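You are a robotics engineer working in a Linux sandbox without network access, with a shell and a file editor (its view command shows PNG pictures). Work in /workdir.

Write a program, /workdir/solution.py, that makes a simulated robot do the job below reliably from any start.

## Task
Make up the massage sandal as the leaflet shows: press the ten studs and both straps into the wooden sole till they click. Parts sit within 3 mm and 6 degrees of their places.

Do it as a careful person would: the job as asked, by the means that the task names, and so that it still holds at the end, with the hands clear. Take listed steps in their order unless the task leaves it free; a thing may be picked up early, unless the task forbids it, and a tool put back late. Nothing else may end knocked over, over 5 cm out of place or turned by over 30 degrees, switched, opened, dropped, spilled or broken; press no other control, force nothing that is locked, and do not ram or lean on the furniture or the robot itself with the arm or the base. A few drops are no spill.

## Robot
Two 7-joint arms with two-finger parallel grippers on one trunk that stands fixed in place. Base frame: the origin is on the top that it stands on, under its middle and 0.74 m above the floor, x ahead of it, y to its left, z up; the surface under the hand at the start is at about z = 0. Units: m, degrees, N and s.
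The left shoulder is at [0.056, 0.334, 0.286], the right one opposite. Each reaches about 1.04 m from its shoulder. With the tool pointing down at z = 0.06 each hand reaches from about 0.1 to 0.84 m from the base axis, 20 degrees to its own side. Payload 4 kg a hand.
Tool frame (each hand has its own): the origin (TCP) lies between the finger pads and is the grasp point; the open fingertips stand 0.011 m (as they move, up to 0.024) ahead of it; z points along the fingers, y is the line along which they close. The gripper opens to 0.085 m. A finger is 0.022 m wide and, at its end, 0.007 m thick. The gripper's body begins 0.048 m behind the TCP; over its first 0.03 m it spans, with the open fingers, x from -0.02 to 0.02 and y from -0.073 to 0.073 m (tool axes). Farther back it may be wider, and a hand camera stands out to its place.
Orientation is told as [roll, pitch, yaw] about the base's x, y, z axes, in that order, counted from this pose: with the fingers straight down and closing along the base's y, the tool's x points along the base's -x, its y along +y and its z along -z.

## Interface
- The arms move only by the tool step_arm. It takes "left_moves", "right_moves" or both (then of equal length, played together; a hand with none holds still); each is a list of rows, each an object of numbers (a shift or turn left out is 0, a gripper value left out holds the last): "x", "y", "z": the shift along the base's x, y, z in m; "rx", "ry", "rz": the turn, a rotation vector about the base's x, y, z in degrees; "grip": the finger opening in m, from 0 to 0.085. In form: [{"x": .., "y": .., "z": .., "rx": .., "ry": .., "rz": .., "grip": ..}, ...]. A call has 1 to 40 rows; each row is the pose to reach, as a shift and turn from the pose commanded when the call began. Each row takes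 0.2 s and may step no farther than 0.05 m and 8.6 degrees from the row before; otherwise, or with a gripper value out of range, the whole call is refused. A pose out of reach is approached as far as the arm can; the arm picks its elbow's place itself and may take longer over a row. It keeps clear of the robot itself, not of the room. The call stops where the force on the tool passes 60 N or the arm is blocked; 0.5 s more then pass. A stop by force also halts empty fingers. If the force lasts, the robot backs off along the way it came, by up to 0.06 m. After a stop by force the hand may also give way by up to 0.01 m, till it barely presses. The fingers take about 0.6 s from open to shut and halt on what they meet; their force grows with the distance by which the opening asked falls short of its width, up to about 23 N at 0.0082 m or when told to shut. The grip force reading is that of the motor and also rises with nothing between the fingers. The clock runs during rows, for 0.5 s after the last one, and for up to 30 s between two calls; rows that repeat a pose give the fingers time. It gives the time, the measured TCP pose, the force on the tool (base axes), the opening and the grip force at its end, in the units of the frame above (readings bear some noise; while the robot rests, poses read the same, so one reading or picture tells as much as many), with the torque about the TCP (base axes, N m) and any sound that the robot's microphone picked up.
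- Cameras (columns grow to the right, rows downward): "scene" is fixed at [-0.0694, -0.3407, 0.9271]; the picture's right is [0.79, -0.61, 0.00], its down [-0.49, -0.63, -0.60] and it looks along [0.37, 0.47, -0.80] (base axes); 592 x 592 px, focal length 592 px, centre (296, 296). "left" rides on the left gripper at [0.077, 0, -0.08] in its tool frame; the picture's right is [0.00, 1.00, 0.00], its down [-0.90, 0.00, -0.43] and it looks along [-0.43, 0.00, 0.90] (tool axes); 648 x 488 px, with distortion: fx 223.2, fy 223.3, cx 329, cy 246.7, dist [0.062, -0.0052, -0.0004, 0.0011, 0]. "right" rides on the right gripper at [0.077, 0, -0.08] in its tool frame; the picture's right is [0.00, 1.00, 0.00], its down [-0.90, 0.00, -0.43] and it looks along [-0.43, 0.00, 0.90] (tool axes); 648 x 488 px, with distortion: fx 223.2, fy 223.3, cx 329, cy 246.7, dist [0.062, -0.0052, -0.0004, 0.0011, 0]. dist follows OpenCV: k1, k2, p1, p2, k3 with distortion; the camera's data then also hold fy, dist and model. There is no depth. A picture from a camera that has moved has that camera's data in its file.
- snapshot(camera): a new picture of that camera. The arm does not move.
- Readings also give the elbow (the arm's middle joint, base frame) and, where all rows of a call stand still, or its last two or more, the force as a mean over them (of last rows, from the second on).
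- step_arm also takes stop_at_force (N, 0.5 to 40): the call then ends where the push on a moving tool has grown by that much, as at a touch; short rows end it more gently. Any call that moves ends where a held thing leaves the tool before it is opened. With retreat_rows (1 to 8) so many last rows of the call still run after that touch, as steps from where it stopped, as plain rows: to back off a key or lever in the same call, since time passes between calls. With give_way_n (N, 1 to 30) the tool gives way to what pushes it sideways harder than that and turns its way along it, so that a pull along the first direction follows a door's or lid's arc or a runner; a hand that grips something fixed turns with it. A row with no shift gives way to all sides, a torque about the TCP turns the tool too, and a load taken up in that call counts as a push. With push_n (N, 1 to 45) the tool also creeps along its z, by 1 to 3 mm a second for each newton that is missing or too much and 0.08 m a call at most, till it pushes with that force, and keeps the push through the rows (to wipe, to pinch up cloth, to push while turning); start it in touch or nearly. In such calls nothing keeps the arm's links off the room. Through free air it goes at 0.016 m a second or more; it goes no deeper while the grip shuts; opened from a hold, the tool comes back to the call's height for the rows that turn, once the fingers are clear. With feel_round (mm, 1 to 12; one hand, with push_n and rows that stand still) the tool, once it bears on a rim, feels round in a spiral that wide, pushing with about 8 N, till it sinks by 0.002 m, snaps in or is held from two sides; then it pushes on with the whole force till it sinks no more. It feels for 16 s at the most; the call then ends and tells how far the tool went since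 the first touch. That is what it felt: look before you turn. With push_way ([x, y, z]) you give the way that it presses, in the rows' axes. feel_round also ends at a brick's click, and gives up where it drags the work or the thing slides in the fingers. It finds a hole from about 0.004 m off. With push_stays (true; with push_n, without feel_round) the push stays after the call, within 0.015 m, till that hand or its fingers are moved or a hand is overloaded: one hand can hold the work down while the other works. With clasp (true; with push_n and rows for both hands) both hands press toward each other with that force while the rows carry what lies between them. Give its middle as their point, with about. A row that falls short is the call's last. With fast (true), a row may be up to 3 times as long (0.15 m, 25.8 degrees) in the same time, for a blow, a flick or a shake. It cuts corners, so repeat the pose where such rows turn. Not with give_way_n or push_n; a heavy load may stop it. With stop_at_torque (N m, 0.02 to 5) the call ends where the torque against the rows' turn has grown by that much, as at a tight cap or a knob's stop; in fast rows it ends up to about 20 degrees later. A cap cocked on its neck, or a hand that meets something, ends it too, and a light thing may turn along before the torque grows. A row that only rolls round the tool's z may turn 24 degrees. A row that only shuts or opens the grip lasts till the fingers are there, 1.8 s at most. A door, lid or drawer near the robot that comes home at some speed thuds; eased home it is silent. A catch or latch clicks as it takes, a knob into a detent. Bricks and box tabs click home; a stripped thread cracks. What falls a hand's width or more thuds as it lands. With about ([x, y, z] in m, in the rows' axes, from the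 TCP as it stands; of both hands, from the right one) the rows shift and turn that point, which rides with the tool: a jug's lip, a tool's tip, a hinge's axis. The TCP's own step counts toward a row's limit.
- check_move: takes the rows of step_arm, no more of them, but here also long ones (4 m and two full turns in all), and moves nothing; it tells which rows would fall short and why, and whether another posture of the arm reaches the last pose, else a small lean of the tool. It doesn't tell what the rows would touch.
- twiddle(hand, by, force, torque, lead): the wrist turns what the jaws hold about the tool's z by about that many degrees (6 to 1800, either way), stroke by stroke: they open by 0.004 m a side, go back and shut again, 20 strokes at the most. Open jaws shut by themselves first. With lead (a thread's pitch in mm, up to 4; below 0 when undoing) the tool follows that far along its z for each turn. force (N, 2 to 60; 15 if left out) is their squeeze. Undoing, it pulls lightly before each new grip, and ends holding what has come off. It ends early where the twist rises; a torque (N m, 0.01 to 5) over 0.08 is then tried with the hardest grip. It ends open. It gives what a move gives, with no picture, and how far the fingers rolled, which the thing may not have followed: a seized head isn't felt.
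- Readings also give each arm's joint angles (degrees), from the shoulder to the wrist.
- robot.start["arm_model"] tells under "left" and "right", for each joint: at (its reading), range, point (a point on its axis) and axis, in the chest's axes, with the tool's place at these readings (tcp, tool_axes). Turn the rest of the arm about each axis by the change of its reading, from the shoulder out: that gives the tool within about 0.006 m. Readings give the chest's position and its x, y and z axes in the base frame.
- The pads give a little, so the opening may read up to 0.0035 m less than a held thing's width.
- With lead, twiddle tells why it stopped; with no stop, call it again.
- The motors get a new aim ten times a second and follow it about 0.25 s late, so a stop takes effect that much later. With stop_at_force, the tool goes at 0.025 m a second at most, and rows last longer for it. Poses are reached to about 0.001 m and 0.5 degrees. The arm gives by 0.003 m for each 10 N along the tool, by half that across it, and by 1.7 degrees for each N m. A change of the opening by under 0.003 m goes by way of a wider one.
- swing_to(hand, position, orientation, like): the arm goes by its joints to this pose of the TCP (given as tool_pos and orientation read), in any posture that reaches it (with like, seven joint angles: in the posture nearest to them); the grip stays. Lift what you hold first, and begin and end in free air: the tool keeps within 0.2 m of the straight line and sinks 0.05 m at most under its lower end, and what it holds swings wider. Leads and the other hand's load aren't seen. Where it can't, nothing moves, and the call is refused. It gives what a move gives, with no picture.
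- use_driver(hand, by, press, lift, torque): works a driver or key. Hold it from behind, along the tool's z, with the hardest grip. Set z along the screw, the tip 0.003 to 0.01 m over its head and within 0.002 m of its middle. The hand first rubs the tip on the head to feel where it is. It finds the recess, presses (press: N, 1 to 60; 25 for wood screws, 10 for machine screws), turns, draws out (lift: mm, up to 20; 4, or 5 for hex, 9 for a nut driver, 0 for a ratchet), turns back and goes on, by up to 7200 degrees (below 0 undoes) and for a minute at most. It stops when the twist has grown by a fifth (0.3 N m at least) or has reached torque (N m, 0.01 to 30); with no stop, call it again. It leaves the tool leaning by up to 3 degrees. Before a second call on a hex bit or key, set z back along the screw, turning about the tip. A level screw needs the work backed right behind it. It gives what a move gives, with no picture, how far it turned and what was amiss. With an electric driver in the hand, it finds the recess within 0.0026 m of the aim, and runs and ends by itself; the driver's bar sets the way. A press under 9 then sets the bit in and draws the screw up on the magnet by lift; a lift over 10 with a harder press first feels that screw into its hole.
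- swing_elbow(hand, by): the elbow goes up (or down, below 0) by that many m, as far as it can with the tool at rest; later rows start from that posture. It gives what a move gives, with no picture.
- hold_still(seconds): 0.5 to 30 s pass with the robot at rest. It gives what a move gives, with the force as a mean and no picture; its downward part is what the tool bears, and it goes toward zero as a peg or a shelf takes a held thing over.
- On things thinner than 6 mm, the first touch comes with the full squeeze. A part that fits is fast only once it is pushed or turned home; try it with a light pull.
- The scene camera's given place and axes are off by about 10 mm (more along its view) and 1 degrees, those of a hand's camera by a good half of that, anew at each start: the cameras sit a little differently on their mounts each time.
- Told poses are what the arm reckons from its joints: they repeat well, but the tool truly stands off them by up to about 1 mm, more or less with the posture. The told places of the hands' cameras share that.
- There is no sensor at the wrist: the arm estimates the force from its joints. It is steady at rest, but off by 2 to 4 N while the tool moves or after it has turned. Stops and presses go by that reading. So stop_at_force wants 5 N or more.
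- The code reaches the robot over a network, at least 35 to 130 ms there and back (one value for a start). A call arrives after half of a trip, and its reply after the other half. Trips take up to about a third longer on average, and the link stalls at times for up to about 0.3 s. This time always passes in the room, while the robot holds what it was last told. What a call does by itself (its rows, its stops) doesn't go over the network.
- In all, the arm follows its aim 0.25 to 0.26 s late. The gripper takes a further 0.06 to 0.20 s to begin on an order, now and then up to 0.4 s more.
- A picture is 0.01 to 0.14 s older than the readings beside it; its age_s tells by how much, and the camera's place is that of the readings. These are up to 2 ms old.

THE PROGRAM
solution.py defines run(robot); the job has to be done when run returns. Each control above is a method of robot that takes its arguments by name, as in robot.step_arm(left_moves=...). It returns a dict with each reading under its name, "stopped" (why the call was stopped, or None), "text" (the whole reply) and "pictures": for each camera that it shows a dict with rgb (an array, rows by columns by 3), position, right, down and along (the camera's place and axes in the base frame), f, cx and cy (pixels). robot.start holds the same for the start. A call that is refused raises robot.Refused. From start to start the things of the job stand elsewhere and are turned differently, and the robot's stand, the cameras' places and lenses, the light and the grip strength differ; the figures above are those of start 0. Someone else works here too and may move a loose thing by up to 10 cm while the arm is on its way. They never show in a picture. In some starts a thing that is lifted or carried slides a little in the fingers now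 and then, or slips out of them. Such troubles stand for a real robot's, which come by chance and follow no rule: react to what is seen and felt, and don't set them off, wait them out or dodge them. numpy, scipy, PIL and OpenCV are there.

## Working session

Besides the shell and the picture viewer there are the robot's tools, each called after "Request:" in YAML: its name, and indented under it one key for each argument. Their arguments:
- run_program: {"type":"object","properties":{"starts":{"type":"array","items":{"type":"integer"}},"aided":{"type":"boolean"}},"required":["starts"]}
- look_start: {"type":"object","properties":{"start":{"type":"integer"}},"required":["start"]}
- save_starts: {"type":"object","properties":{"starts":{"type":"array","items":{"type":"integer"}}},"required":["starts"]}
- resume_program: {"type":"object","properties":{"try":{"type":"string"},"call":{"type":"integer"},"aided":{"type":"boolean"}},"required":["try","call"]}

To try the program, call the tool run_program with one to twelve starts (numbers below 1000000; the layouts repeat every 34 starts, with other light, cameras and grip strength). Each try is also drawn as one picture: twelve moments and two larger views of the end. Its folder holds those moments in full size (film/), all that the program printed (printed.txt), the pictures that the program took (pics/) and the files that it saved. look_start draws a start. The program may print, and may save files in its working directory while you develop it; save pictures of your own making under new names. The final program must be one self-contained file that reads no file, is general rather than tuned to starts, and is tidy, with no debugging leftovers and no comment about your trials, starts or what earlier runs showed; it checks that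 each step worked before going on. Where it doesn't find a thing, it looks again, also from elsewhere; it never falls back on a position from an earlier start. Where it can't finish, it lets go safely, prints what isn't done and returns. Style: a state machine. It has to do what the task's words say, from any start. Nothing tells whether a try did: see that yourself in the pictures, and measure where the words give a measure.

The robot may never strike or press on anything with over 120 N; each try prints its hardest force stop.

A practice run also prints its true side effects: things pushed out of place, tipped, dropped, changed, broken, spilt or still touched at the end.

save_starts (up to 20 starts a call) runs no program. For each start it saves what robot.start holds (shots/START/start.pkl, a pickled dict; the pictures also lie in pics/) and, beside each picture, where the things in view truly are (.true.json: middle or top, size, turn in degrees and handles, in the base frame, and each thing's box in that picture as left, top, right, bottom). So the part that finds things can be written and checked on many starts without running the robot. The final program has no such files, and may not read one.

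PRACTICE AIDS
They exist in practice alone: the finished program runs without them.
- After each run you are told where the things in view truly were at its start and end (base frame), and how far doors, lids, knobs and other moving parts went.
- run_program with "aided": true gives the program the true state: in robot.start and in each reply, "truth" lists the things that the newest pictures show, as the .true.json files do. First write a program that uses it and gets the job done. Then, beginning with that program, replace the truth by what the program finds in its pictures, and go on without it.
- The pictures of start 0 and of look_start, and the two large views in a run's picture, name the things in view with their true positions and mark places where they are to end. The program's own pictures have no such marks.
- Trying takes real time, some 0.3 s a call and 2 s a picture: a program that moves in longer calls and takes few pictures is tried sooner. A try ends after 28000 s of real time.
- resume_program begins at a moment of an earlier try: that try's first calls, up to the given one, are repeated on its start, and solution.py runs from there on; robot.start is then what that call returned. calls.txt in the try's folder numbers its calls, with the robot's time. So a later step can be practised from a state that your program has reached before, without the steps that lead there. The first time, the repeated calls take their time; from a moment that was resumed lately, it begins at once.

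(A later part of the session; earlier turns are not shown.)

```bash
cd /workdir && cat src/c_shapes.py src/d_arm.py
```

```text
# ------------------------------------------------------------------------------------ shapes

PEG_LENGTH = 10 * MM
BOARD_TOP = 18 * MM
BOARD = block((-95, 95), (-90, 90), (0, 18), 8)
SOLE_SOLIDS = [block((-139, 30), (-39, 34), (0, 28), 36), block((-20, 139), (-53, 53), (0, 28), 50)]
LEAFLET_FACE = Solid(Pose((0, 0, 132 * MM), turn_x(54)), np.array([420, 328, 6]) * MM)
LEAFLET_SOLIDS = [Solid(LEAFLET_FACE.pose, 2 * LEAFLET_FACE.half + 8 * MM), block((-210, 210), (0, 97), (0, 130))]
SHOULDER_SOLIDS = [column(48, (0, 200)), column(80, (200, 340)), block((-65, 0), (-38, 38), (0, 100))]
MAST_SOLIDS = [column(53, (0, 80)), block((-90, 82), (-30, 40), (75, 105)), block((-200, 30), (-30, 35), (100, 900))]


def tip_reach(gap):
    """How far the fingertips stand ahead of the tool's origin at this opening."""
    return np.interp(gap / MM, [0, 26, 45, 65, 85], [24, 23.5, 22, 18, 11]) * MM


@lru_cache(maxsize=None)
def hand_shape(gap_mm):
    """The solids of the fingers, and points on the whole hand with the room that each is to be given."""
    inner, tip = gap_mm / 2, tip_reach(gap_mm * MM) / MM
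    pads, links = [], []
    for side in (-1, 1):
        pads.append(block((-11, 11), (side * inner, side * (inner + 7.5)), (tip - 38, tip)))
        pads.append(block((-9, 9), (side * (inner + 7.5), side * (inner + 13.5)), (tip - 38, tip - 6)))
        links.append(block((-14, 14), (side * inner, side * (inner + 31)), (tip - 55, tip - 38)))
    knuckle, widest = min(inner + 42, 74), 66 + inner / 5
    links += [block((-20, 20), (-knuckle, knuckle), (-50, tip - 55)), block((-20, 20), (-widest, widest), (-100, -50))]
    rest = [column(40, (-150, -100)), block((-55, -28), (-20, 20), (-120, -83)),
            block((38, 102), (-17, 17), (-122, -80)), block((35, 83), (-48, 48), (-172, -137))]
    fine = np.vstack([solid.surface(7.6 * MM) for solid in pads])
    coarse = np.vstack([solid.surface(14 * MM) for solid in links] + [solid.surface(18 * MM) for solid in rest])
    return pads + links, np.vstack([fine, coarse]), np.r_[np.zeros(len(fine)), np.full(len(coarse), 3 * MM)]


# A part's frame has its origin between the ends of its pegs and its z along them, toward the head or arch.
# "hulls" are the convex pieces of what is seen of it, "rests" the turns in which it can stay on a flat top.
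Shape = namedtuple("Shape", "is_stud width height span hulls solids rests")


def ring_points(profile, x=0.0):
    return np.array([turn_z(a) @ [radius, 0, z] + [x, 0, 0] for radius, z in profile for a in range(0, 360, 30)]) * MM


def stud_shape(radius, shoulder, height, tilts):
    dome = [(radius * np.cos(a), shoulder + (height - shoulder) * np.sin(a)) for a in np.radians([0, 30, 55, 80])]
    hulls = [ring_points([(radius, 10)] + dome), ring_points([(2.8, 0), (3.75, 1.5), (3.75, 10)])]
    solids = [column(radius, (10, height)), column(3.75, (0, 10))]
    return Shape(True, 2 * radius * MM, height * MM, 0.0, hulls, solids, [turn_y(tilt) for tilt in tilts])


def strap_shape(width, height, span):
    arch = [np.array([span / 2 * np.cos(a), 0, 16 + (height - 18) * np.sin(a)]) * MM for a in np.linspace(0, np.pi, 11)]
    solids = [Solid(Pose((a + b) / 2, turn_y(-heading((b - a)[::2]))), (length(b - a) + MM / 2, width * MM, 4 * MM))
              for a, b in zip(arch, arch[1:])]
    feet = (-span / 2, span / 2)
    solids += [block((x - 4.2, x + 4.2), (-width / 2, width / 2), (10, 15.5)) for x in feet]
    hulls = [solid.corners for solid in solids] + [ring_points([(2.5, 0), (2.75, 10)], x) for x in feet]
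    solids += [block((x - 2.75, x + 2.75), (-2.75, 2.75), (0, 10), 2.75) for x in feet]
    return Shape(False, width * MM, height * MM, span * MM, hulls, solids, [np.eye(3), turn_x(90), turn_x(180)])


SHAPES = {
    "red": stud_shape(10, 19.5, 24, (0, 55, 90, 180)),
    "blue": stud_shape(8, 20, 25, (0, 90, 180)),
    "yellow": stud_shape(7, 19, 27.5, (0, 90, 180)),
    "black": strap_shape(26, 55, 85.6),
    "brown": strap_shape(36, 70.5, 72),
}


class Part:
    """A stud or a strap at a pose."""

    def __init__(self, kind, pose):
        self.kind, self.pose, self.shape = kind, pose, SHAPES[kind]
        self.middle = pose.apply([0, 0, self.shape.height / 2])
        self.tilt = angle_between(pose.R[:, 2], UP)

    @classmethod
    def resting(cls, kind, spot, turn, floor=0.0):
        """The part so turned, with its middle over the spot and its lowest point at the floor's height."""
        free = cls(kind, Pose(R=turn))
        return cls(kind, Pose(np.r_[spot[:2] - free.middle[:2], floor - free.floor], turn))

    @property
    def outline(self):
        return self.pose.apply(np.vstack(self.shape.hulls))

    @property
    def floor(self):
        return self.outline[:, 2].min()

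    @property
    def solids(self):
        return placed(self.shape.solids, self.pose)


def seat_of(step, sole):
    """The pose of a step's part once it is pressed home."""
    holes = np.array(LEAFLET_STEPS[step][1]) * MM
    return sole @ flat_pose(*holes.mean(0), heading(holes[-1] - holes[0]), SOLE_TOP - PEG_LENGTH)


class Obstacles:
    """Solids on the bench, which answer how near a cloud of balls comes to each of them."""
    HORIZON = 30 * MM

    def __init__(self, solids):
        self.solids = solids
        self.lows = np.array([solid.corners.min(0) for solid in solids]) - self.HORIZON
        self.highs = np.array([solid.corners.max(0) for solid in solids]) + self.HORIZON

    def gaps(self, points, radii):
        """The least distance to the bench and to each solid nearby."""
        lows, highs = points - radii[:, None], points + radii[:, None]
        gaps = [lows[:, 2].min()]
        for i in np.flatnonzero(np.all((lows.min(0) < self.highs) & (highs.max(0) > self.lows), axis=1)):
            near = lows[:, 2] < self.highs[i, 2]
            gaps.append((self.solids[i].distance(points[near]) - radii[near]).min())
        return np.array(gaps)

    def distance(self, points):
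        return np.min([solid.distance(points) for solid in self.solids], axis=0)

    def hide(self, eye, points):
        hidden = np.zeros(len(points), bool)
        low, high = np.minimum(eye, points.min(0)), np.maximum(eye, points.max(0))
        for i in np.flatnonzero(np.all((low < self.highs) & (high > self.lows), axis=1)):
            hidden |= self.solids[i].blocks(eye, points)
        return hidden


# ------------------------------------------------------------------------------------ arms

WIDE_OPEN = 85 * MM
HIGH = 0.32
TRAVEL_ROOM = 12 * MM
GIVE_PER_NEWTON = np.array([0.15, 0.15, 0.3]) * MM
JOINT_LOWS = np.array([-125, -60, 0, 25, -140, 12, -162])
JOINT_HIGHS = np.array([125, 110, 0, 142, 140, 112, 162])


class Setback(Exception):
    """A step did not work out; the robot has to take stock before it goes on."""


class Arm:
    """One arm, moved through postures with the elbow straight above the line from shoulder to wrist."""

    def __init__(self, robot, name):
        self.robot, self.name, self.reading = robot, name, robot.start
        model = robot.start["arm_model"][name]
        points = np.array(model["point"] + [model["tcp"]]) + robot.start["chest position"]
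        self.shoulder = np.r_[points[0, :2], points[1, 2]]
        self.upper, self.fore, self.hand = length(np.diff(points[1::2], axis=0))
        self.side = -np.sign(model["axis"][0][2])
        self.parking = pointing_down(np.r_[self.shoulder[:2], HIGH] + turn_z(self.side * 60) @ [0.31, 0, 0],
                                     self.side * 150)
        self.aim = self.pose
        self.camera_mount = Pose()
        self.load = np.zeros((0, 3))
        self.sounds = []

    def read(self, what):
        return np.array(self.reading[f"{self.name}_{what}"], float)

    @property
    def pose(self):
        turn = Rotation.from_euler("xyz", self.read("orientation"), degrees=True).as_matrix()
        return Pose(self.read("tool_pos"), turn @ FINGERS_DOWN)

    @property
    def gap(self):
        return float(self.read("finger_gap"))

    def chain(self, joints):
        """The elbow, the wrist and the tool's pose at these joint angles."""
        upper = turn_z(-self.side * joints[0]) @ turn_y(joints[1])
        fore = upper @ turn_y(joints[3])
        tool = fore @ turn_z(self.side * joints[4]) @ turn_y(joints[5]) @ turn_z(self.side * joints[6] + 180)
        elbow = self.shoulder + self.upper * upper[:, 2]
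        wrist = elbow + self.fore * fore[:, 2]
        return elbow, wrist, Pose(wrist + self.hand * tool[:, 2], tool)

    def joints_for(self, pose):
        wrist = pose.p - self.hand * pose.R[:, 2] - self.shoulder
        bend = np.arccos(np.clip((wrist @ wrist - self.upper ** 2 - self.fore ** 2) / (2 * self.upper * self.fore), -1, 1))
        lean = angle_between(wrist, UP) - heading([self.upper + self.fore * np.cos(bend), self.fore * np.sin(bend)])
        rest = (turn_z(heading(wrist)) @ turn_y(lean + np.degrees(bend))).T @ pose.R
        twist, nod = heading(rest[:, 2]), angle_between(rest[:, 2], UP)
        roll = wrap(heading((turn_z(twist) @ turn_y(nod)).T @ rest[:, 0]) - 180)
        return np.array([-self.side * heading(wrist), lean, 0, np.degrees(bend), self.side * twist, nod, self.side * roll])

    def strain(self, pose):
        """Zero for an easy pose, more toward the joints' limits, infinite beyond them."""
        joints = self.joints_for(pose)
        spare = np.minimum(joints - JOINT_LOWS, JOINT_HIGHS - joints)
        if spare.min() < 0:
            return np.inf
        return 0.5 * ramp(spare[3], 4, 0) + 0.5 * ramp(spare[4], 60, 0) + ramp(spare[5], 10, 0) + ramp(spare[6], 30, 0)

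    def balls(self, pose, gap):
        """The hand, its load and the arm's links as balls: their middles and radii."""
        _, points, radii = hand_shape(round(gap / MM))
        elbow, wrist, _ = self.chain(self.joints_for(pose))
        links = np.vstack([np.linspace(pose.apply([0, 0, -0.16]), wrist, 6), np.linspace(wrist, elbow, 8)])
        return (np.vstack([pose.apply(points), pose.apply(self.load), links]),
                np.r_[radii, np.zeros(len(self.load)), np.linspace(42, 62, 6) * MM, np.full(8, 62 * MM)])

    def solids(self):
        """The arm where it now is, as an obstacle to the other one."""
        elbow, wrist, tool = self.chain(self.joints_for(self.aim))
        return [Solid(Pose((start + end) / 2, facing(end - start)), (width, width, length(end - start) + 0.08), width / 2)
                for start, end, width in ((self.shoulder, elbow, 0.16), (elbow, wrist, 0.16), (wrist, tool.p, 0.22))]

    def note(self, reply):
        self.reading = reply
        self.sounds += [line for line in reply["text"].splitlines() if "heard" in line]

    def heard(self, sound):
        return any(sound in line for line in self.sounds)

    def is_at(self, pose, shift, turn):
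        return length(self.pose.p - pose.p) < shift and length(pose.turn_to(self.pose)) < turn

    def follow(self, poses, grip=None, **options):
        """Plays the poses as one call. Rows count from the commanded pose, so that is kept track of."""
        rows = [dict(zip(("x", "y", "z", "rx", "ry", "rz"), map(float, np.r_[pose.p - self.aim.p, self.aim.turn_to(pose)])))
                for pose in poses]
        if grip is not None:
            rows[0]["grip"] = float(grip)
        force_before = self.read("force")
        self.note(self.robot.step_arm(**{f"{self.name}_moves": rows}, **options))
        self.aim = poses[-1] if self.is_at(poses[-1], 1.6 * MM, 0.9) else self.pose
        if self.reading["stopped"] or "push_n" in options:
            push = (self.read("force") - force_before) @ self.pose.R
            self.aim = self.pose @ Pose(-GIVE_PER_NEWTON * push)

    def move(self, pose, step=25 * MM, **options):
        """Goes straight to the pose and tells whether it got there."""
        self.follow(self.aim.line_to(pose, step) + [pose], **options)
        return not self.reading["stopped"] and self.is_at(pose, 5 * MM, 3)

    def settle(self, pose):
        """Takes out what is left of the way to a pose in free air."""
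        for _ in range(2):
            if not self.is_at(pose, 0.4 * MM, 0.3):
                self.aim = self.pose
                self.move(pose)

    def set_grip(self, gap):
        self.follow([self.aim], grip=gap)

    def sweep(self, start, end, step=45 * MM, turn=8.0):
        """The tool's poses while all joints go evenly from one set of angles to another."""
        count = int(np.abs(end - start).max() / turn) + 1
        while True:
            poses = [self.chain(joints)[2] for joints in np.linspace(start, end, count + 1)]
            excess = max(max(length(a.p - b.p) / step, length(a.turn_to(b)) / turn) for a, b in zip(poses, poses[1:]))
            if excess <= 1:
                return poses[1:]
            count = int(count * excess) + 1

    def route(self, goal, obstacles, gap):
        """Joint angles at the corners of a short, free way to the goal, or None."""
        def room(pose):
            return obstacles.gaps(*self.balls(pose, gap)).min()

        ends, detours = [self.aim, goal], []
        for end in ends:
            detours += [end.shifted(UP * rise) for rise in (0.04, 0.1, 0.2)]
            outward = turn_z(heading(end.p - self.shoulder))
            detours += [pointing_down(self.shoulder * [1, 1, 0] + outward @ [0.28, 0, z], heading(other.R[:, 1]) - 90)
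                        for z, other in product((0.18, HIGH), ends)]
        nodes = np.array([self.joints_for(pose) for pose in ends + [p for p in detours if np.isfinite(self.strain(p))]])
        costs = length((nodes[:, None] - nodes) * [1.5, 1.5, 0, 1.5, 1, 1, 1]) + 5
        needed, free = min(TRAVEL_ROOM, min(map(room, ends)) - MM), set()
        while True:
            distances, next_node = dijkstra(costs, indices=1, return_predecessors=True)
            if not np.isfinite(distances[0]):
                return None
            way = [0]
            while way[-1] != 1:
                a, b = way[-1], next_node[way[-1]]
                if (a, b) not in free and any(room(pose) < needed for pose in self.sweep(nodes[a], nodes[b], 20 * MM)):
                    costs[a, b] = costs[b, a] = np.inf
                    break
                free.add((a, b))
                way.append(b)
            else:
                return nodes[way]

    def travel(self, goal, obstacles, grip=None):
        """Goes to the goal round the obstacles."""
        corners = self.route(goal, obstacles, max(self.gap, grip or 0))
        if corners is None:
            raise Setback(f"the {self.name} arm found no free way")
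        poses = []
        for start, end in zip(corners, corners[1:]):
            poses += self.sweep(start, end) + [self.chain(end)[2]]
        for first in range(0, len(poses), 36):
            piece = poses[first:first + 36]
            self.follow(self.aim.line_to(piece[0], 49 * MM, 8.5) + piece[1:], grip)
            if self.reading["stopped"] or not self.is_at(piece[-1], 15 * MM, 5):
                raise Setback(f"the {self.name} arm fell short on its way: {self.reading['stopped']}")

    def swing_to(self, pose):
        """Goes to the pose by the joints, which also puts the elbow where travel expects it."""
        orientation = Rotation.from_matrix(pose.R @ FINGERS_DOWN).as_euler("xyz", degrees=True)
        self.note(self.robot.swing_to(hand=self.name, position=pose.p.tolist(), orientation=orientation.tolist(),
                                      like=self.joints_for(pose).tolist()))
        self.aim = self.pose

    def look(self):
        time.sleep(0.2)
        reply = self.robot.snapshot(camera=self.name)
        self.note({**self.reading, **reply})
        return View(reply["pictures"][self.name], self)
```

```bash
cd /workdir && cat src/e_view.py src/f_find.py
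```

```text
# ------------------------------------------------------------------------------------ pictures

MAT_COLOUR = np.array([80, 105, 85], np.float32)
STUD_KINDS = [kind for kind, shape in SHAPES.items() if shape.is_stud]


def colour_shares(rgb):
    """For each colour of the job, how far each pixel has it (0 to 1). The green mat sets the white balance."""
    image = cv2.GaussianBlur(rgb.astype(np.float32), (0, 0), 0.7)
    sample = cv2.blur(image, (5, 5))[::3, ::3].reshape(-1, 3)
    green = (sample[:, 1] > 1.08 * sample[:, 0]) & (sample[:, 1] > 1.02 * sample[:, 2]) & (sample[:, 1] > 50)
    if green.any():
        image *= MAT_COLOUR / np.median(sample[green], axis=0)
    logs = np.log((image + 8) / (MAT_COLOUR[1] + 8))
    red, blue, light = logs[..., 0] - logs[..., 1], logs[..., 2] - logs[..., 1], logs.max(2)
    purple, cool = blue + red, blue - red
    wood = ramp(red, -0.08, 0.02) * ramp(cool, -0.22, -0.34) * ramp(purple, -0.1, -0.17) * ramp(light, -0.7, -0.4)
    return {
        "red": ramp(red, 0.3, 0.55) * ramp(purple, 0.05, 0.25),
        "blue": ramp(cool, 0.25, 0.55),
        "yellow": ramp(blue, -0.55, -0.8) * ramp(purple, -0.4, -0.55) * ramp(red, 0.34, 0.26),
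        "black": (ramp(red, -0.19, -0.11) * ramp(red, 0.15, 0.08) * ramp(cool, -0.45, -0.3)
                  * ramp(purple - 0.14 * light, -0.25, -0.17) * ramp(light, 0.15, -0.05)),
        "brown": (ramp(red, -0.02, 0.12) * ramp(red, 0.65, 0.45)
                  * ramp(purple - 0.06 * light, -0.21, -0.12) * ramp(light, 0.45, 0.25)),
        "mat": ramp(red, -0.11, -0.19) * ramp(cool, 0.4, 0.25),
        "wood": wood,
        "lit wood": wood * ramp(light, 0, 0.25),
        "white": ramp(np.abs(red), 0.17, 0.12) * ramp(np.abs(blue), 0.26, 0.19) * ramp(light, 0.1, 0.3),
    }


class View:
    """A picture from a hand's camera."""

    def __init__(self, picture, arm):
        axes = Rotation.from_matrix(np.transpose([picture["right"], picture["down"], picture["along"]])).as_matrix()
        self.arm, self.told_camera, self.rgb = arm, Pose(picture["position"], axes), np.asarray(picture["rgb"])
        self.focal = np.array([picture["f"], picture.get("fy", picture["f"])])
        self.centre = np.array([picture["cx"], picture["cy"]])
        self.distortion = np.array(picture.get("dist", np.zeros(5)), float)
        self.fingers = placed(hand_shape(round(arm.gap / MM))[0], arm.pose)
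        self.colours = colour_shares(self.rgb)
        self.mask = self.masked_for = None

    @property
    def camera(self):
        return self.told_camera @ self.arm.camera_mount

    def distort(self, slopes):
        k1, k2, p1, p2, k3 = self.distortion
        x, y = slopes.T
        square = np.minimum(x * x + y * y, 5)
        scale = 1 + square * (k1 + square * (k2 + square * k3)) + 2 * (p1 * y + p2 * x)
        return np.stack([x * scale + p2 * square, y * scale + p1 * square], -1)

    def project(self, points):
        local = self.camera.local(np.reshape(points, (-1, 3)))
        return self.distort(np.clip(local[:, :2] / np.maximum(local[:, 2:], MM), -9, 9)) * self.focal + self.centre

    def rays(self, pixels):
        seen = slopes = (np.reshape(pixels, (-1, 2)) - self.centre) / self.focal
        for _ in range(8):
            slopes = slopes + seen - self.distort(slopes)
        rays = np.c_[slopes, np.ones(len(slopes))] @ self.camera.R.T
        return rays / length(rays)[:, None]

    def on_level(self, pixels, z):
        """The points at height z that these pixels show."""
        eye, rays = self.camera.p, self.rays(pixels)
        return eye + rays * ((z - eye[2]) / np.minimum(rays[:, 2], -1e-3))[:, None]

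    def unmasked(self):
        """A coarse copy of the picture that is true where no finger is in the way, and false along its rim."""
        if self.masked_for is not self.arm.camera_mount:
            self.masked_for, eye = self.arm.camera_mount, self.camera.p
            rows, columns = (np.arange(0, size, 4) + 1.5 for size in self.rgb.shape[:2])
            far = eye + self.rays(grid(rows, columns)[:, ::-1])
            blocked = np.any([solid.grown(2 * MM).blocks(eye, far) for solid in self.fingers], axis=0)
            self.mask = np.pad(~blocked.reshape(len(rows), -1)[1:-1, 1:-1], 1)
        return self.mask

    def cells(self, points):
        """The rows and the columns at which the points lie, or the nearest ones on the picture's rim."""
        return np.clip(np.rint(self.project(points))[:, ::-1], 0, np.subtract(self.rgb.shape[:2], 1)).astype(int).T

    def shows(self, points, obstacles=None):
        """Which points lie in the picture, hidden neither by the fingers nor by the obstacles."""
        points = np.reshape(points, (-1, 3))
        shown = self.unmasked()[tuple(self.cells(points) // 4)]
        if obstacles and shown.any():
            shown[shown] = ~obstacles.hide(self.camera.p, points[shown])
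        return shown

    def hole_pixels(self):
        """The middles of small dark spots with wood all round them."""
        red = cv2.GaussianBlur(self.rgb[..., 0].astype(np.float32), (0, 0), 0.7)
        depth = 1 - red / np.maximum(cv2.morphologyEx(red, cv2.MORPH_CLOSE, np.ones((25, 25))), 1)
        found = []
        for window, blob in blobs(depth > 0.33, 3, 500):
            core = ndimage.binary_dilation(blob)
            rim = ndimage.binary_dilation(core, iterations=2) & ~core
            if self.colours["wood"][window][rim].mean() > 0.7 and self.colours["blue"][window][blob].mean() < 0.1:
                found.append(blob_middle(window, core * ramp(depth[window], 0.2, 0.5)))
        return found

    def stud_pixels(self, kind):
        """The middles of the patches in a stud's colour that are about as large as its head would be on the sole."""
        found = []
        for window, blob in blobs(self.colours[kind] > 0.5, 8, 5000):
            blob = ndimage.binary_fill_holes(blob)
            pixel = blob_middle(window, blob)
            head = Pose(self.on_level(pixel, SOLE_TOP)[0] - UP * PEG_LENGTH).apply(SHAPES[kind].hulls[0])
            if 0.5 < blob.sum() / (cv2.contourArea(cv2.convexHull(self.project(head).astype(np.float32))) + 1) < 1.5:
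                found.append(pixel)
        return found


def blobs(mask, least, most):
    """The connected patches of a mask, each as a window with a border and the patch within it."""
    count, labels, stats, _ = cv2.connectedComponentsWithStats(mask.astype(np.uint8))
    for label in range(1, count):
        left, top, width, height, area = stats[label]
        if least <= area <= most:
            window = np.s_[max(top - 4, 0):top + height + 4, max(left - 4, 0):left + width + 4]
            yield window, labels[window] == label


def blob_middle(window, weights):
    return np.array(ndimage.center_of_mass(weights))[::-1] + [window[1].start, window[0].start]


# ------------------------------------------------------------------------------------ finding the sole

Sighting = namedtuple("Sighting", "view sole holes pixels points filled")


def sight_sole(view, expected=None):
    """Finds the sole by its pattern of holes, for which studs in their places stand in. None if it isn't seen."""
    marks = [("hole", pixel, SOLE_TOP) for pixel in view.hole_pixels()]
    for kind in STUD_KINDS:
        marks += [(kind, pixel, SOLE_TOP + 0.45 * (SHAPES[kind].height - PEG_LENGTH)) for pixel in view.stud_pixels(kind)]
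    if len(marks) < 5:
        return None
    kinds, pixels, heights = map(np.array, zip(*marks))
    places = view.on_level(pixels, heights)[:, :2]
    fits = (kinds[:, None] == "hole") | (kinds[:, None] == HOLE_KINDS)

    # With points as complex numbers, each pair of marks taken for a pair of holes gives a turn and a shift.
    seen, pattern = places @ [1, 1j], HOLES @ [1, 1j]
    seen_spans, spans = seen[:, None] - seen, pattern[:, None] - pattern
    alike = np.abs(np.abs(np.triu(seen_spans))[:, :, None, None] - np.abs(spans)) < 0.1 * np.abs(spans)
    a, b, i, j = np.nonzero(alike & (np.abs(spans) > 0.06) & fits[:, None, :, None] & fits[None, :, None, :])
    if not len(a):
        return None
    turns = seen_spans[a, b] / spans[i, j]
    guesses = turns[:, None] * (pattern - pattern[i, None]) + seen[a, None]
    misses, nearest = cKDTree(places).query(np.stack([guesses.real, guesses.imag], -1))
    votes = fits[nearest, np.arange(len(HOLES))] * ramp(misses, 4 * MM, 1.5 * MM)
    scores = votes.sum(1)
    if expected:
        known = expected.apply(at_height(HOLES, 0))[:, :2] @ [1, 1j]
        scores += 3 * (np.abs(guesses - known).max(1) < 8 * MM)
    best = scores.argmax()
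    if scores[best] < 7.5:
        return None

    holes = np.flatnonzero(votes[best] > 0)
    used = nearest[best, holes]
    filled = kinds[used] != "hole"
    weights = np.where(filled, 0.5, 1) * (0.15 / length(np.c_[places[used], heights[used]] - view.camera.p))
    points = np.c_[HOLES[holes], heights[used]]
    origin = seen[a[best]] - turns[best] * pattern[i[best]]
    fit = least_squares(lambda x: ((flat_pose(*x).apply(points)[:, :2] - places[used]) * weights[:, None]).ravel() / MM,
                        [origin.real, origin.imag, np.angle(turns[best], deg=True)],
                        x_scale=[MM, MM, 1], loss="soft_l1", f_scale=0.2)
    return Sighting(view, flat_pose(*fit.x), holes, pixels[used], points, filled)


def calibrate_camera(arm, sightings):
    """Fits how the camera sits on the hand to sightings of the sole. Gives the sole and the worst view's miss in pixels."""
    def misses(x):
        arm.camera_mount = Pose(x[:3] * MM, Rotation.from_rotvec(x[3:6], degrees=True).as_matrix())
        sole = sightings[-1].sole @ flat_pose(x[6] * MM, x[7] * MM, x[8])
        return sole, [seen.view.project(sole.apply(seen.points)) - seen.pixels for seen in sightings]

    fit = least_squares(lambda x: np.r_[np.vstack(misses(x)[1]).ravel(), x[:3] / 20, x[3:6] / 2],
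                        np.zeros(9), loss="soft_l1", f_scale=0.5)
    sole, left = misses(fit.x)
    return sole, max(np.median(length(miss)) for miss in left)


# ------------------------------------------------------------------------------------ finding the large things

CELL = 4 * MM
BENCH_XS, BENCH_YS = np.arange(0, 0.72, CELL), np.arange(-0.56, 0.84, CELL)
BENCH, BENCH_SHAPE = grid(BENCH_XS, BENCH_YS), (len(BENCH_XS), len(BENCH_YS))
CLUTTER_HEIGHT = 0.19


def tally(views, colours, points, counts=View.shows):
    """For each point: in how many of the views it has each of the colours, and in how many it is seen at all."""
    sums, count = np.zeros((len(colours), len(points))), np.zeros(len(points))
    for view in views:
        (rows, columns), shown = view.cells(points), counts(view, points)
        sums += [view.colours[colour][rows, columns] * shown for colour in colours]
        count += shown
    return sums, count


def bench_map(views, colour, z, obstacles):
    """The tally for one colour over the whole bench at one height."""
    sums, count = tally(views, [colour], at_height(BENCH, z), lambda view, points: view.shows(points, obstacles))
    return sums.reshape(BENCH_SHAPE), count.reshape(BENCH_SHAPE)


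def look_up(chart, points):
    """A bench map's values under the points."""
    return ndimage.map_coordinates(chart, ((points[:, :2] - BENCH[0]) / CELL).T, order=1, output=float)


def bench_rectangles(mask):
    """Rectangles round the broad patches of a bench map, each as middle, size and yaw."""
    disc = cv2.getStructuringElement(cv2.MORPH_ELLIPSE, (13, 13))
    labels, count = ndimage.label(cv2.morphologyEx(mask.astype(np.uint8), cv2.MORPH_OPEN, disc))
    return [cv2.minAreaRect(BENCH[labels.ravel() == label + 1].astype(np.float32)) for label in range(count)]


def fit_outline(chart, corners, guess):
    """Slides and turns an outline (counter-clockwise corners) till a bench map's patch ends at it.

    Gives the contrast across the outline and its pose."""
    probes = list(product(zip(corners, corners[1:]), np.linspace(0.08, 0.92, 12), (-1.5, -0.5, 0.5, 1.5)))
    edges = np.array([a + along * (b - a) for (a, b), along, _ in probes])
    inward = np.array([inset * (b - a)[::-1] * [-1, 1] / length(b - a) for (a, b), _, inset in probes])
    signs, pose = np.sign([inset for _, _, inset in probes]), guess
    for step in np.geomspace(20, 0.6, 16) * MM:
        points = at_height(edges + inward * max(step, 3 * MM), 0)
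        steps = grid(*[[0, -1, 1]] * 3) * [step, step, np.degrees(step / length(corners).max())]
        tries = [pose @ flat_pose(*change) for change in steps]
        contrasts = [2 * (look_up(chart, trial.apply(points)) * signs).mean() for trial in tries]
        pose = tries[np.argmax(contrasts)]
    return max(contrasts), pose


def find_boards(views, obstacles):
    wood, count = bench_map(views, "lit wood", BOARD_TOP, obstacles)
    share, boards = wood / (count + 0.1), []
    corners = np.array([(-1, -1), (1, -1), (1, 1), (-1, 1), (-1, -1)]) * BOARD.half[:2]
    for middle, size, yaw in bench_rectangles(ndimage.binary_closing(share > 0.55, iterations=2)):
        contrast, pose = max((fit_outline(share, corners, flat_pose(*middle, yaw + turn)) for turn in (0, 90)),
                             key=lambda fit: fit[0])
        if contrast > 0.5 and min(size) > 1.2 * BOARD.half[1]:
            boards.append(BOARD.placed(pose))
    return boards


def map_mat(views, obstacles):
    """Two bench maps: the cells within the mat's outline, and those of them that no view shows bare."""
    green, count = bench_map(views, "mat", 0, obstacles)
    bare = ndimage.binary_opening(green > 0.7, iterations=5).astype(np.uint8)
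    if not bare.any():
        raise Setback("the mat is not in sight")
    mat = ndimage.binary_erosion(cv2.fillConvexPoly(bare, cv2.convexHull(cv2.findNonZero(bare)), 1), iterations=2)
    return mat, mat & (count > 1) & (green < 0.5)


def find_leaflet(views, covered):
    """The leaflet's solids, if a white face of its width rises from the near edge of a covered patch."""
    half_width, half_depth, _ = LEAFLET_FACE.corners.max(0)
    corners = np.array([(-1, 0), (-1, -1), (1, -1), (1, 0)]) * [half_width, half_depth]
    face = LEAFLET_FACE.pose.apply(grid(np.linspace(-0.9, 0.9, 12), np.linspace(-0.95, 0, 8), [1]) * LEAFLET_FACE.half)
    for (middle, size, yaw), quarter in product(bench_rectangles(covered), range(4)):
        across, deep = np.roll(size, quarter)
        guess = flat_pose(*middle, yaw + 90 * quarter) @ Pose((0, half_depth - deep / 2, 0))
        if across > 1.5 * half_width and guess.R[:, 1] @ guess.p > 0:
            contrast, pose = fit_outline(covered.astype(float), corners, guess)
            white, count = tally(views, ["white"], pose.apply(face))
            if contrast > 0.4 and white.sum() > 0.3 * count.sum():
                return placed(LEAFLET_SOLIDS, pose)
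    return []


def find_clutter(covered):
    """Tall boxes on whatever else covers much of the mat."""
    return [Solid(flat_pose(*middle, yaw, CLUTTER_HEIGHT / 2), (*np.add(size, 10 * MM), CLUTTER_HEIGHT))
            for middle, size, yaw in bench_rectangles(covered)]


# ------------------------------------------------------------------------------------ finding the parts

SLIDING, LEVEL, FREE = [0, 1, 5], [0, 1, 2, 5], [0, 1, 2, 3, 4, 5]  # shifts along and turns about x, y, z
FLOORS = np.array([0, BOARD_TOP - PEG_LENGTH, BOARD_TOP, SOLE_TOP])


class Patch:
    """What a view shows of one colour round a point, redrawn square to the line of sight."""
    SIZE, FINE = 64, 4

    def __init__(self, view, kind, point, scene, others):
        eye = view.camera.p
        self.frame, self.range = Pose(eye, facing(point - eye)), length(point - eye)
        self.cell = (0.9 if SHAPES[kind].is_stud else 2.4) * MM
        steps = (np.arange(self.SIZE) - (self.SIZE - 1) / 2) * self.cell
        points = self.frame.apply(at_height(grid(steps, steps)[:, ::-1], self.range))
        self.usable = scene.in_plain_sight(view, points, others).reshape(self.SIZE, -1).astype(np.float32)
        seen = ndimage.map_coordinates(view.colours[kind], view.project(points).T[::-1], order=1)
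        self.seen = seen.reshape(self.SIZE, -1) * self.usable

    def draw(self, part):
        """The part's silhouette, as far as it would be seen."""
        canvas, pose = np.zeros((self.SIZE * self.FINE,) * 2, np.float32), self.frame.inverse() @ part.pose
        for hull in part.shape.hulls:
            points = pose.apply(hull)
            pixels = (points[:, :2] / points[:, 2:] * self.range / self.cell + self.SIZE / 2) * self.FINE - 0.5
            cv2.fillConvexPoly(canvas, cv2.convexHull(np.rint(pixels * 16).astype(np.int32)), 1.0, shift=4)
        return cv2.resize(cv2.erode(canvas, None), (self.SIZE,) * 2, interpolation=cv2.INTER_AREA) * self.usable

    def misses(self, part, blur=1.0):
        return cv2.GaussianBlur(self.draw(part) - self.seen, (0, 0), blur).ravel()

    def offset(self, part):
        """The shift across the line of sight that lays the part best on what is seen."""
        reach = self.SIZE // 5
        overlap = cv2.matchTemplate(np.pad(self.seen - 0.5 * self.usable, reach), self.draw(part), cv2.TM_CCORR)
        return (np.array(cv2.minMaxLoc(overlap)[3]) - reach) * self.cell

    def overlap(self, part):
        """The area that the part shares with what is seen, and the area of both together close round it."""
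        drawn = self.draw(part)
        near = self.seen * cv2.dilate(drawn, np.ones((9, 9)))
        return np.array([np.minimum(drawn, near).sum(), np.maximum(drawn, near).sum()])


def likeness(part, patches):
    shared, together = sum(patch.overlap(part) for patch in patches)
    return shared / (together + 10)


def mismatch(part, patches):
    return sum(np.square(patch.misses(part)).sum() for patch in patches)


def refine_part(part, patches, freedoms, blurs=(3, 2, 2, 1, 1, 1)):
    """Moves the part in the given freedoms till its silhouettes fit."""
    units = np.diag([patches[0].cell / 2] * 3 + [4 if part.shape.is_stud else 2] * 3)[freedoms]

    def moved(change):
        return Part(part.kind, part.pose.turned(change[3:], part.middle).shifted(change[:3]))

    def misses(change):
        trial = moved(change)
        return np.concatenate([patch.misses(trial, blur) for patch in patches])

    for blur in blurs:
        slopes = np.array([misses(unit) - misses(-unit) for unit in units], float) / 2
        normal = slopes @ slopes.T
        damping = (0.002 * normal.trace() + 1e-6) * np.eye(len(units))
        part = moved(np.clip(np.linalg.solve(normal + damping, -slopes @ misses(np.zeros(6))), -5, 5) @ units)
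    return part


def fit_part(kind, point, patches):
    """The part near the point, in whichever way of resting fits the patches best."""
    def doubt(part):
        return mismatch(part, patches) * (1 + ramp(-part.floor, 2 * MM, 6 * MM))

    shape, across = SHAPES[kind], np.vstack([patch.frame.R.T[:2] for patch in patches])
    finalists = []
    for rest in shape.rests:
        guesses = []
        for yaw in [0] if shape.is_stud and abs(rest[2, 2]) > 0.9 else range(0, 360, 20):
            turn = turn_z(yaw) @ rest
            part = Part(kind, Pose(point - turn[:, 2] * shape.height / 2, turn))
            shift = np.linalg.lstsq(across, np.concatenate([patch.offset(part) for patch in patches]), rcond=0.1)[0]
            guesses.append(Part(kind, part.pose.shifted(shift)))
        finalists += [refine_part(part, patches, LEVEL) for part in sorted(guesses, key=doubt)[:2]]
    resting = min(finalists, key=lambda part: doubt(part) * (1 if part.tilt < 1 else 1.15))
    leaning = refine_part(resting, patches, FREE)
    if doubt(leaning) < 0.6 * doubt(resting):
        return Part(kind, Pose(leaning.pose.p, facing(leaning.pose.R[:, 2]))) if shape.is_stud else leaning
    rise = min(FLOORS - resting.floor, key=abs)
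    if rise > -2.5 * MM and (rise < 2.5 * MM or resting.floor < 0):
        return refine_part(Part(kind, resting.pose.shifted(UP * rise)), patches, SLIDING, (1, 1))
    return resting


class Scene:
    """What stands and lies on the bench, as found in a round of views from above."""

    def __init__(self, views, arms, sole):
        self.arms, self.sole, self.boards = arms, sole, []
        self.loose, self.fitted = [], set()
        self.tall = MAST_SOLIDS + [s for arm in arms for s in placed(SHOULDER_SOLIDS, Pose(arm.shoulder * [1, 1, 0]))]
        self.boards = find_boards(views, self.obstacles())
        self.tall += find_leaflet(views, map_mat(views, self.obstacles())[1])
        self.mat, covered = map_mat(views, self.obstacles())
        self.tall += find_clutter(covered)

    def obstacles(self, parts=(), arm=None):
        """The large things and the given parts; for an arm, the other arm as well."""
        solids = self.tall + self.boards + placed(SOLE_SOLIDS, self.sole) + [s for part in parts for s in part.solids]
        return Obstacles(solids + [s for other in self.arms if arm and other is not arm for s in other.solids()])

    def seated(self, step):
        return Part(LEAFLET_STEPS[step][0], seat_of(step, self.sole))

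    def parts(self, but=None):
        return [part for part in self.loose if part is not but] + [self.seated(step) for step in self.fitted]

    def has_changed(self, view):
        """Whether the view shows something close by on the mat where that should be bare."""
        floor = at_height(BENCH, 0)
        cells = np.flatnonzero(ndimage.binary_erosion(self.mat, iterations=5).ravel() & (length(floor - view.camera.p) < 0.3))
        known = Obstacles([solid.grown(8 * MM) for solid in self.obstacles(self.parts()).solids])
        green, count = tally([view], ["mat"], floor[cells], lambda view, points: view.shows(points, known))
        strange = np.zeros(BENCH_SHAPE, bool)
        strange.flat[cells] = (count > 0) & (green[0] < 0.2)
        return ndimage.binary_erosion(strange, np.ones((3, 3))).any()

    def in_plain_sight(self, view, points, parts=()):
        """Which points the view shows against the mat or wood, where nothing else has a part's colour."""
        eye = view.camera.p
        behind = eye + (points - eye) * (eye[2] / np.maximum(eye[2] - points[:, 2], MM))[:, None]
        return (view.shows(points, self.obstacles(parts)) & (look_up(self.mat, behind) > 0.5)
                & ~Obstacles([solid.grown(4 * MM) for solid in self.tall]).hide(eye, behind))

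    def patches(self, views, kind, point, parts=()):
        patches = [Patch(view, kind, point, self, parts) for view in views]
        return [patch for patch in patches if patch.usable.mean() > 0.2]

    def likely_spots(self, views):
        """For each kind, the points above the mat at which most views show its colour, best first."""
        levels = np.arange(8, 82, 8) * MM
        votes = np.zeros((len(SHAPES), len(levels), len(BENCH)))
        for level, z in enumerate(levels):
            points = at_height(BENCH, z)
            cells = np.flatnonzero(tally(views, list(SHAPES), points)[0].max(0) > 1)
            if len(cells):
                sums, count = tally(views, list(SHAPES), points[cells], self.in_plain_sight)
                votes[:, level, cells] = ramp(sums / (count + 1), 0.35, 0.75) * (sums > 1)
        spots = {}
        for (kind, shape), kind_votes in zip(SHAPES.items(), votes):
            heap = ndimage.gaussian_filter(kind_votes.sum(0).reshape(BENCH_SHAPE), 1.2 if shape.is_stud else 8)
            peaks = np.flatnonzero((heap == ndimage.maximum_filter(heap, 5)) & (heap > 0.04))
            spots[kind] = []
            for peak in peaks[np.argsort(-heap.flat[peaks])][:PART_COUNTS[kind] + 2]:
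                weights = kind_votes * (length(BENCH - BENCH[peak]) < (14 if shape.is_stud else 65) * MM)
                spots[kind].append(np.r_[weights.sum(0) @ BENCH, weights.sum(1) @ levels] / (weights.sum() + 1e-9))
        return spots

    def parts_at(self, kind, spots, views):
        """The parts of one kind that the views bear out at these spots."""
        found = []
        for spot in spots:
            near = sorted((view for view in views if view.shows(spot, Obstacles(self.tall))[0]),
                          key=lambda view: length(view.camera.p - spot))
            patches = self.patches(near[:4], kind, spot)
            if len(patches) > 1:
                part = fit_part(kind, spot, patches)
                found.append((likeness(part, patches), part))
        parts = []
        for score, part in sorted(found, key=lambda pair: -pair[0]):
            if score > 0.4 and all(length(part.middle - other.middle) > 12 * MM for other in parts):
                parts.append(part)
        return parts[:PART_COUNTS[kind]]

    def find_parts(self, views):
        return [part for kind, spots in self.likely_spots(views).items() for part in self.parts_at(kind, spots, views)]
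```

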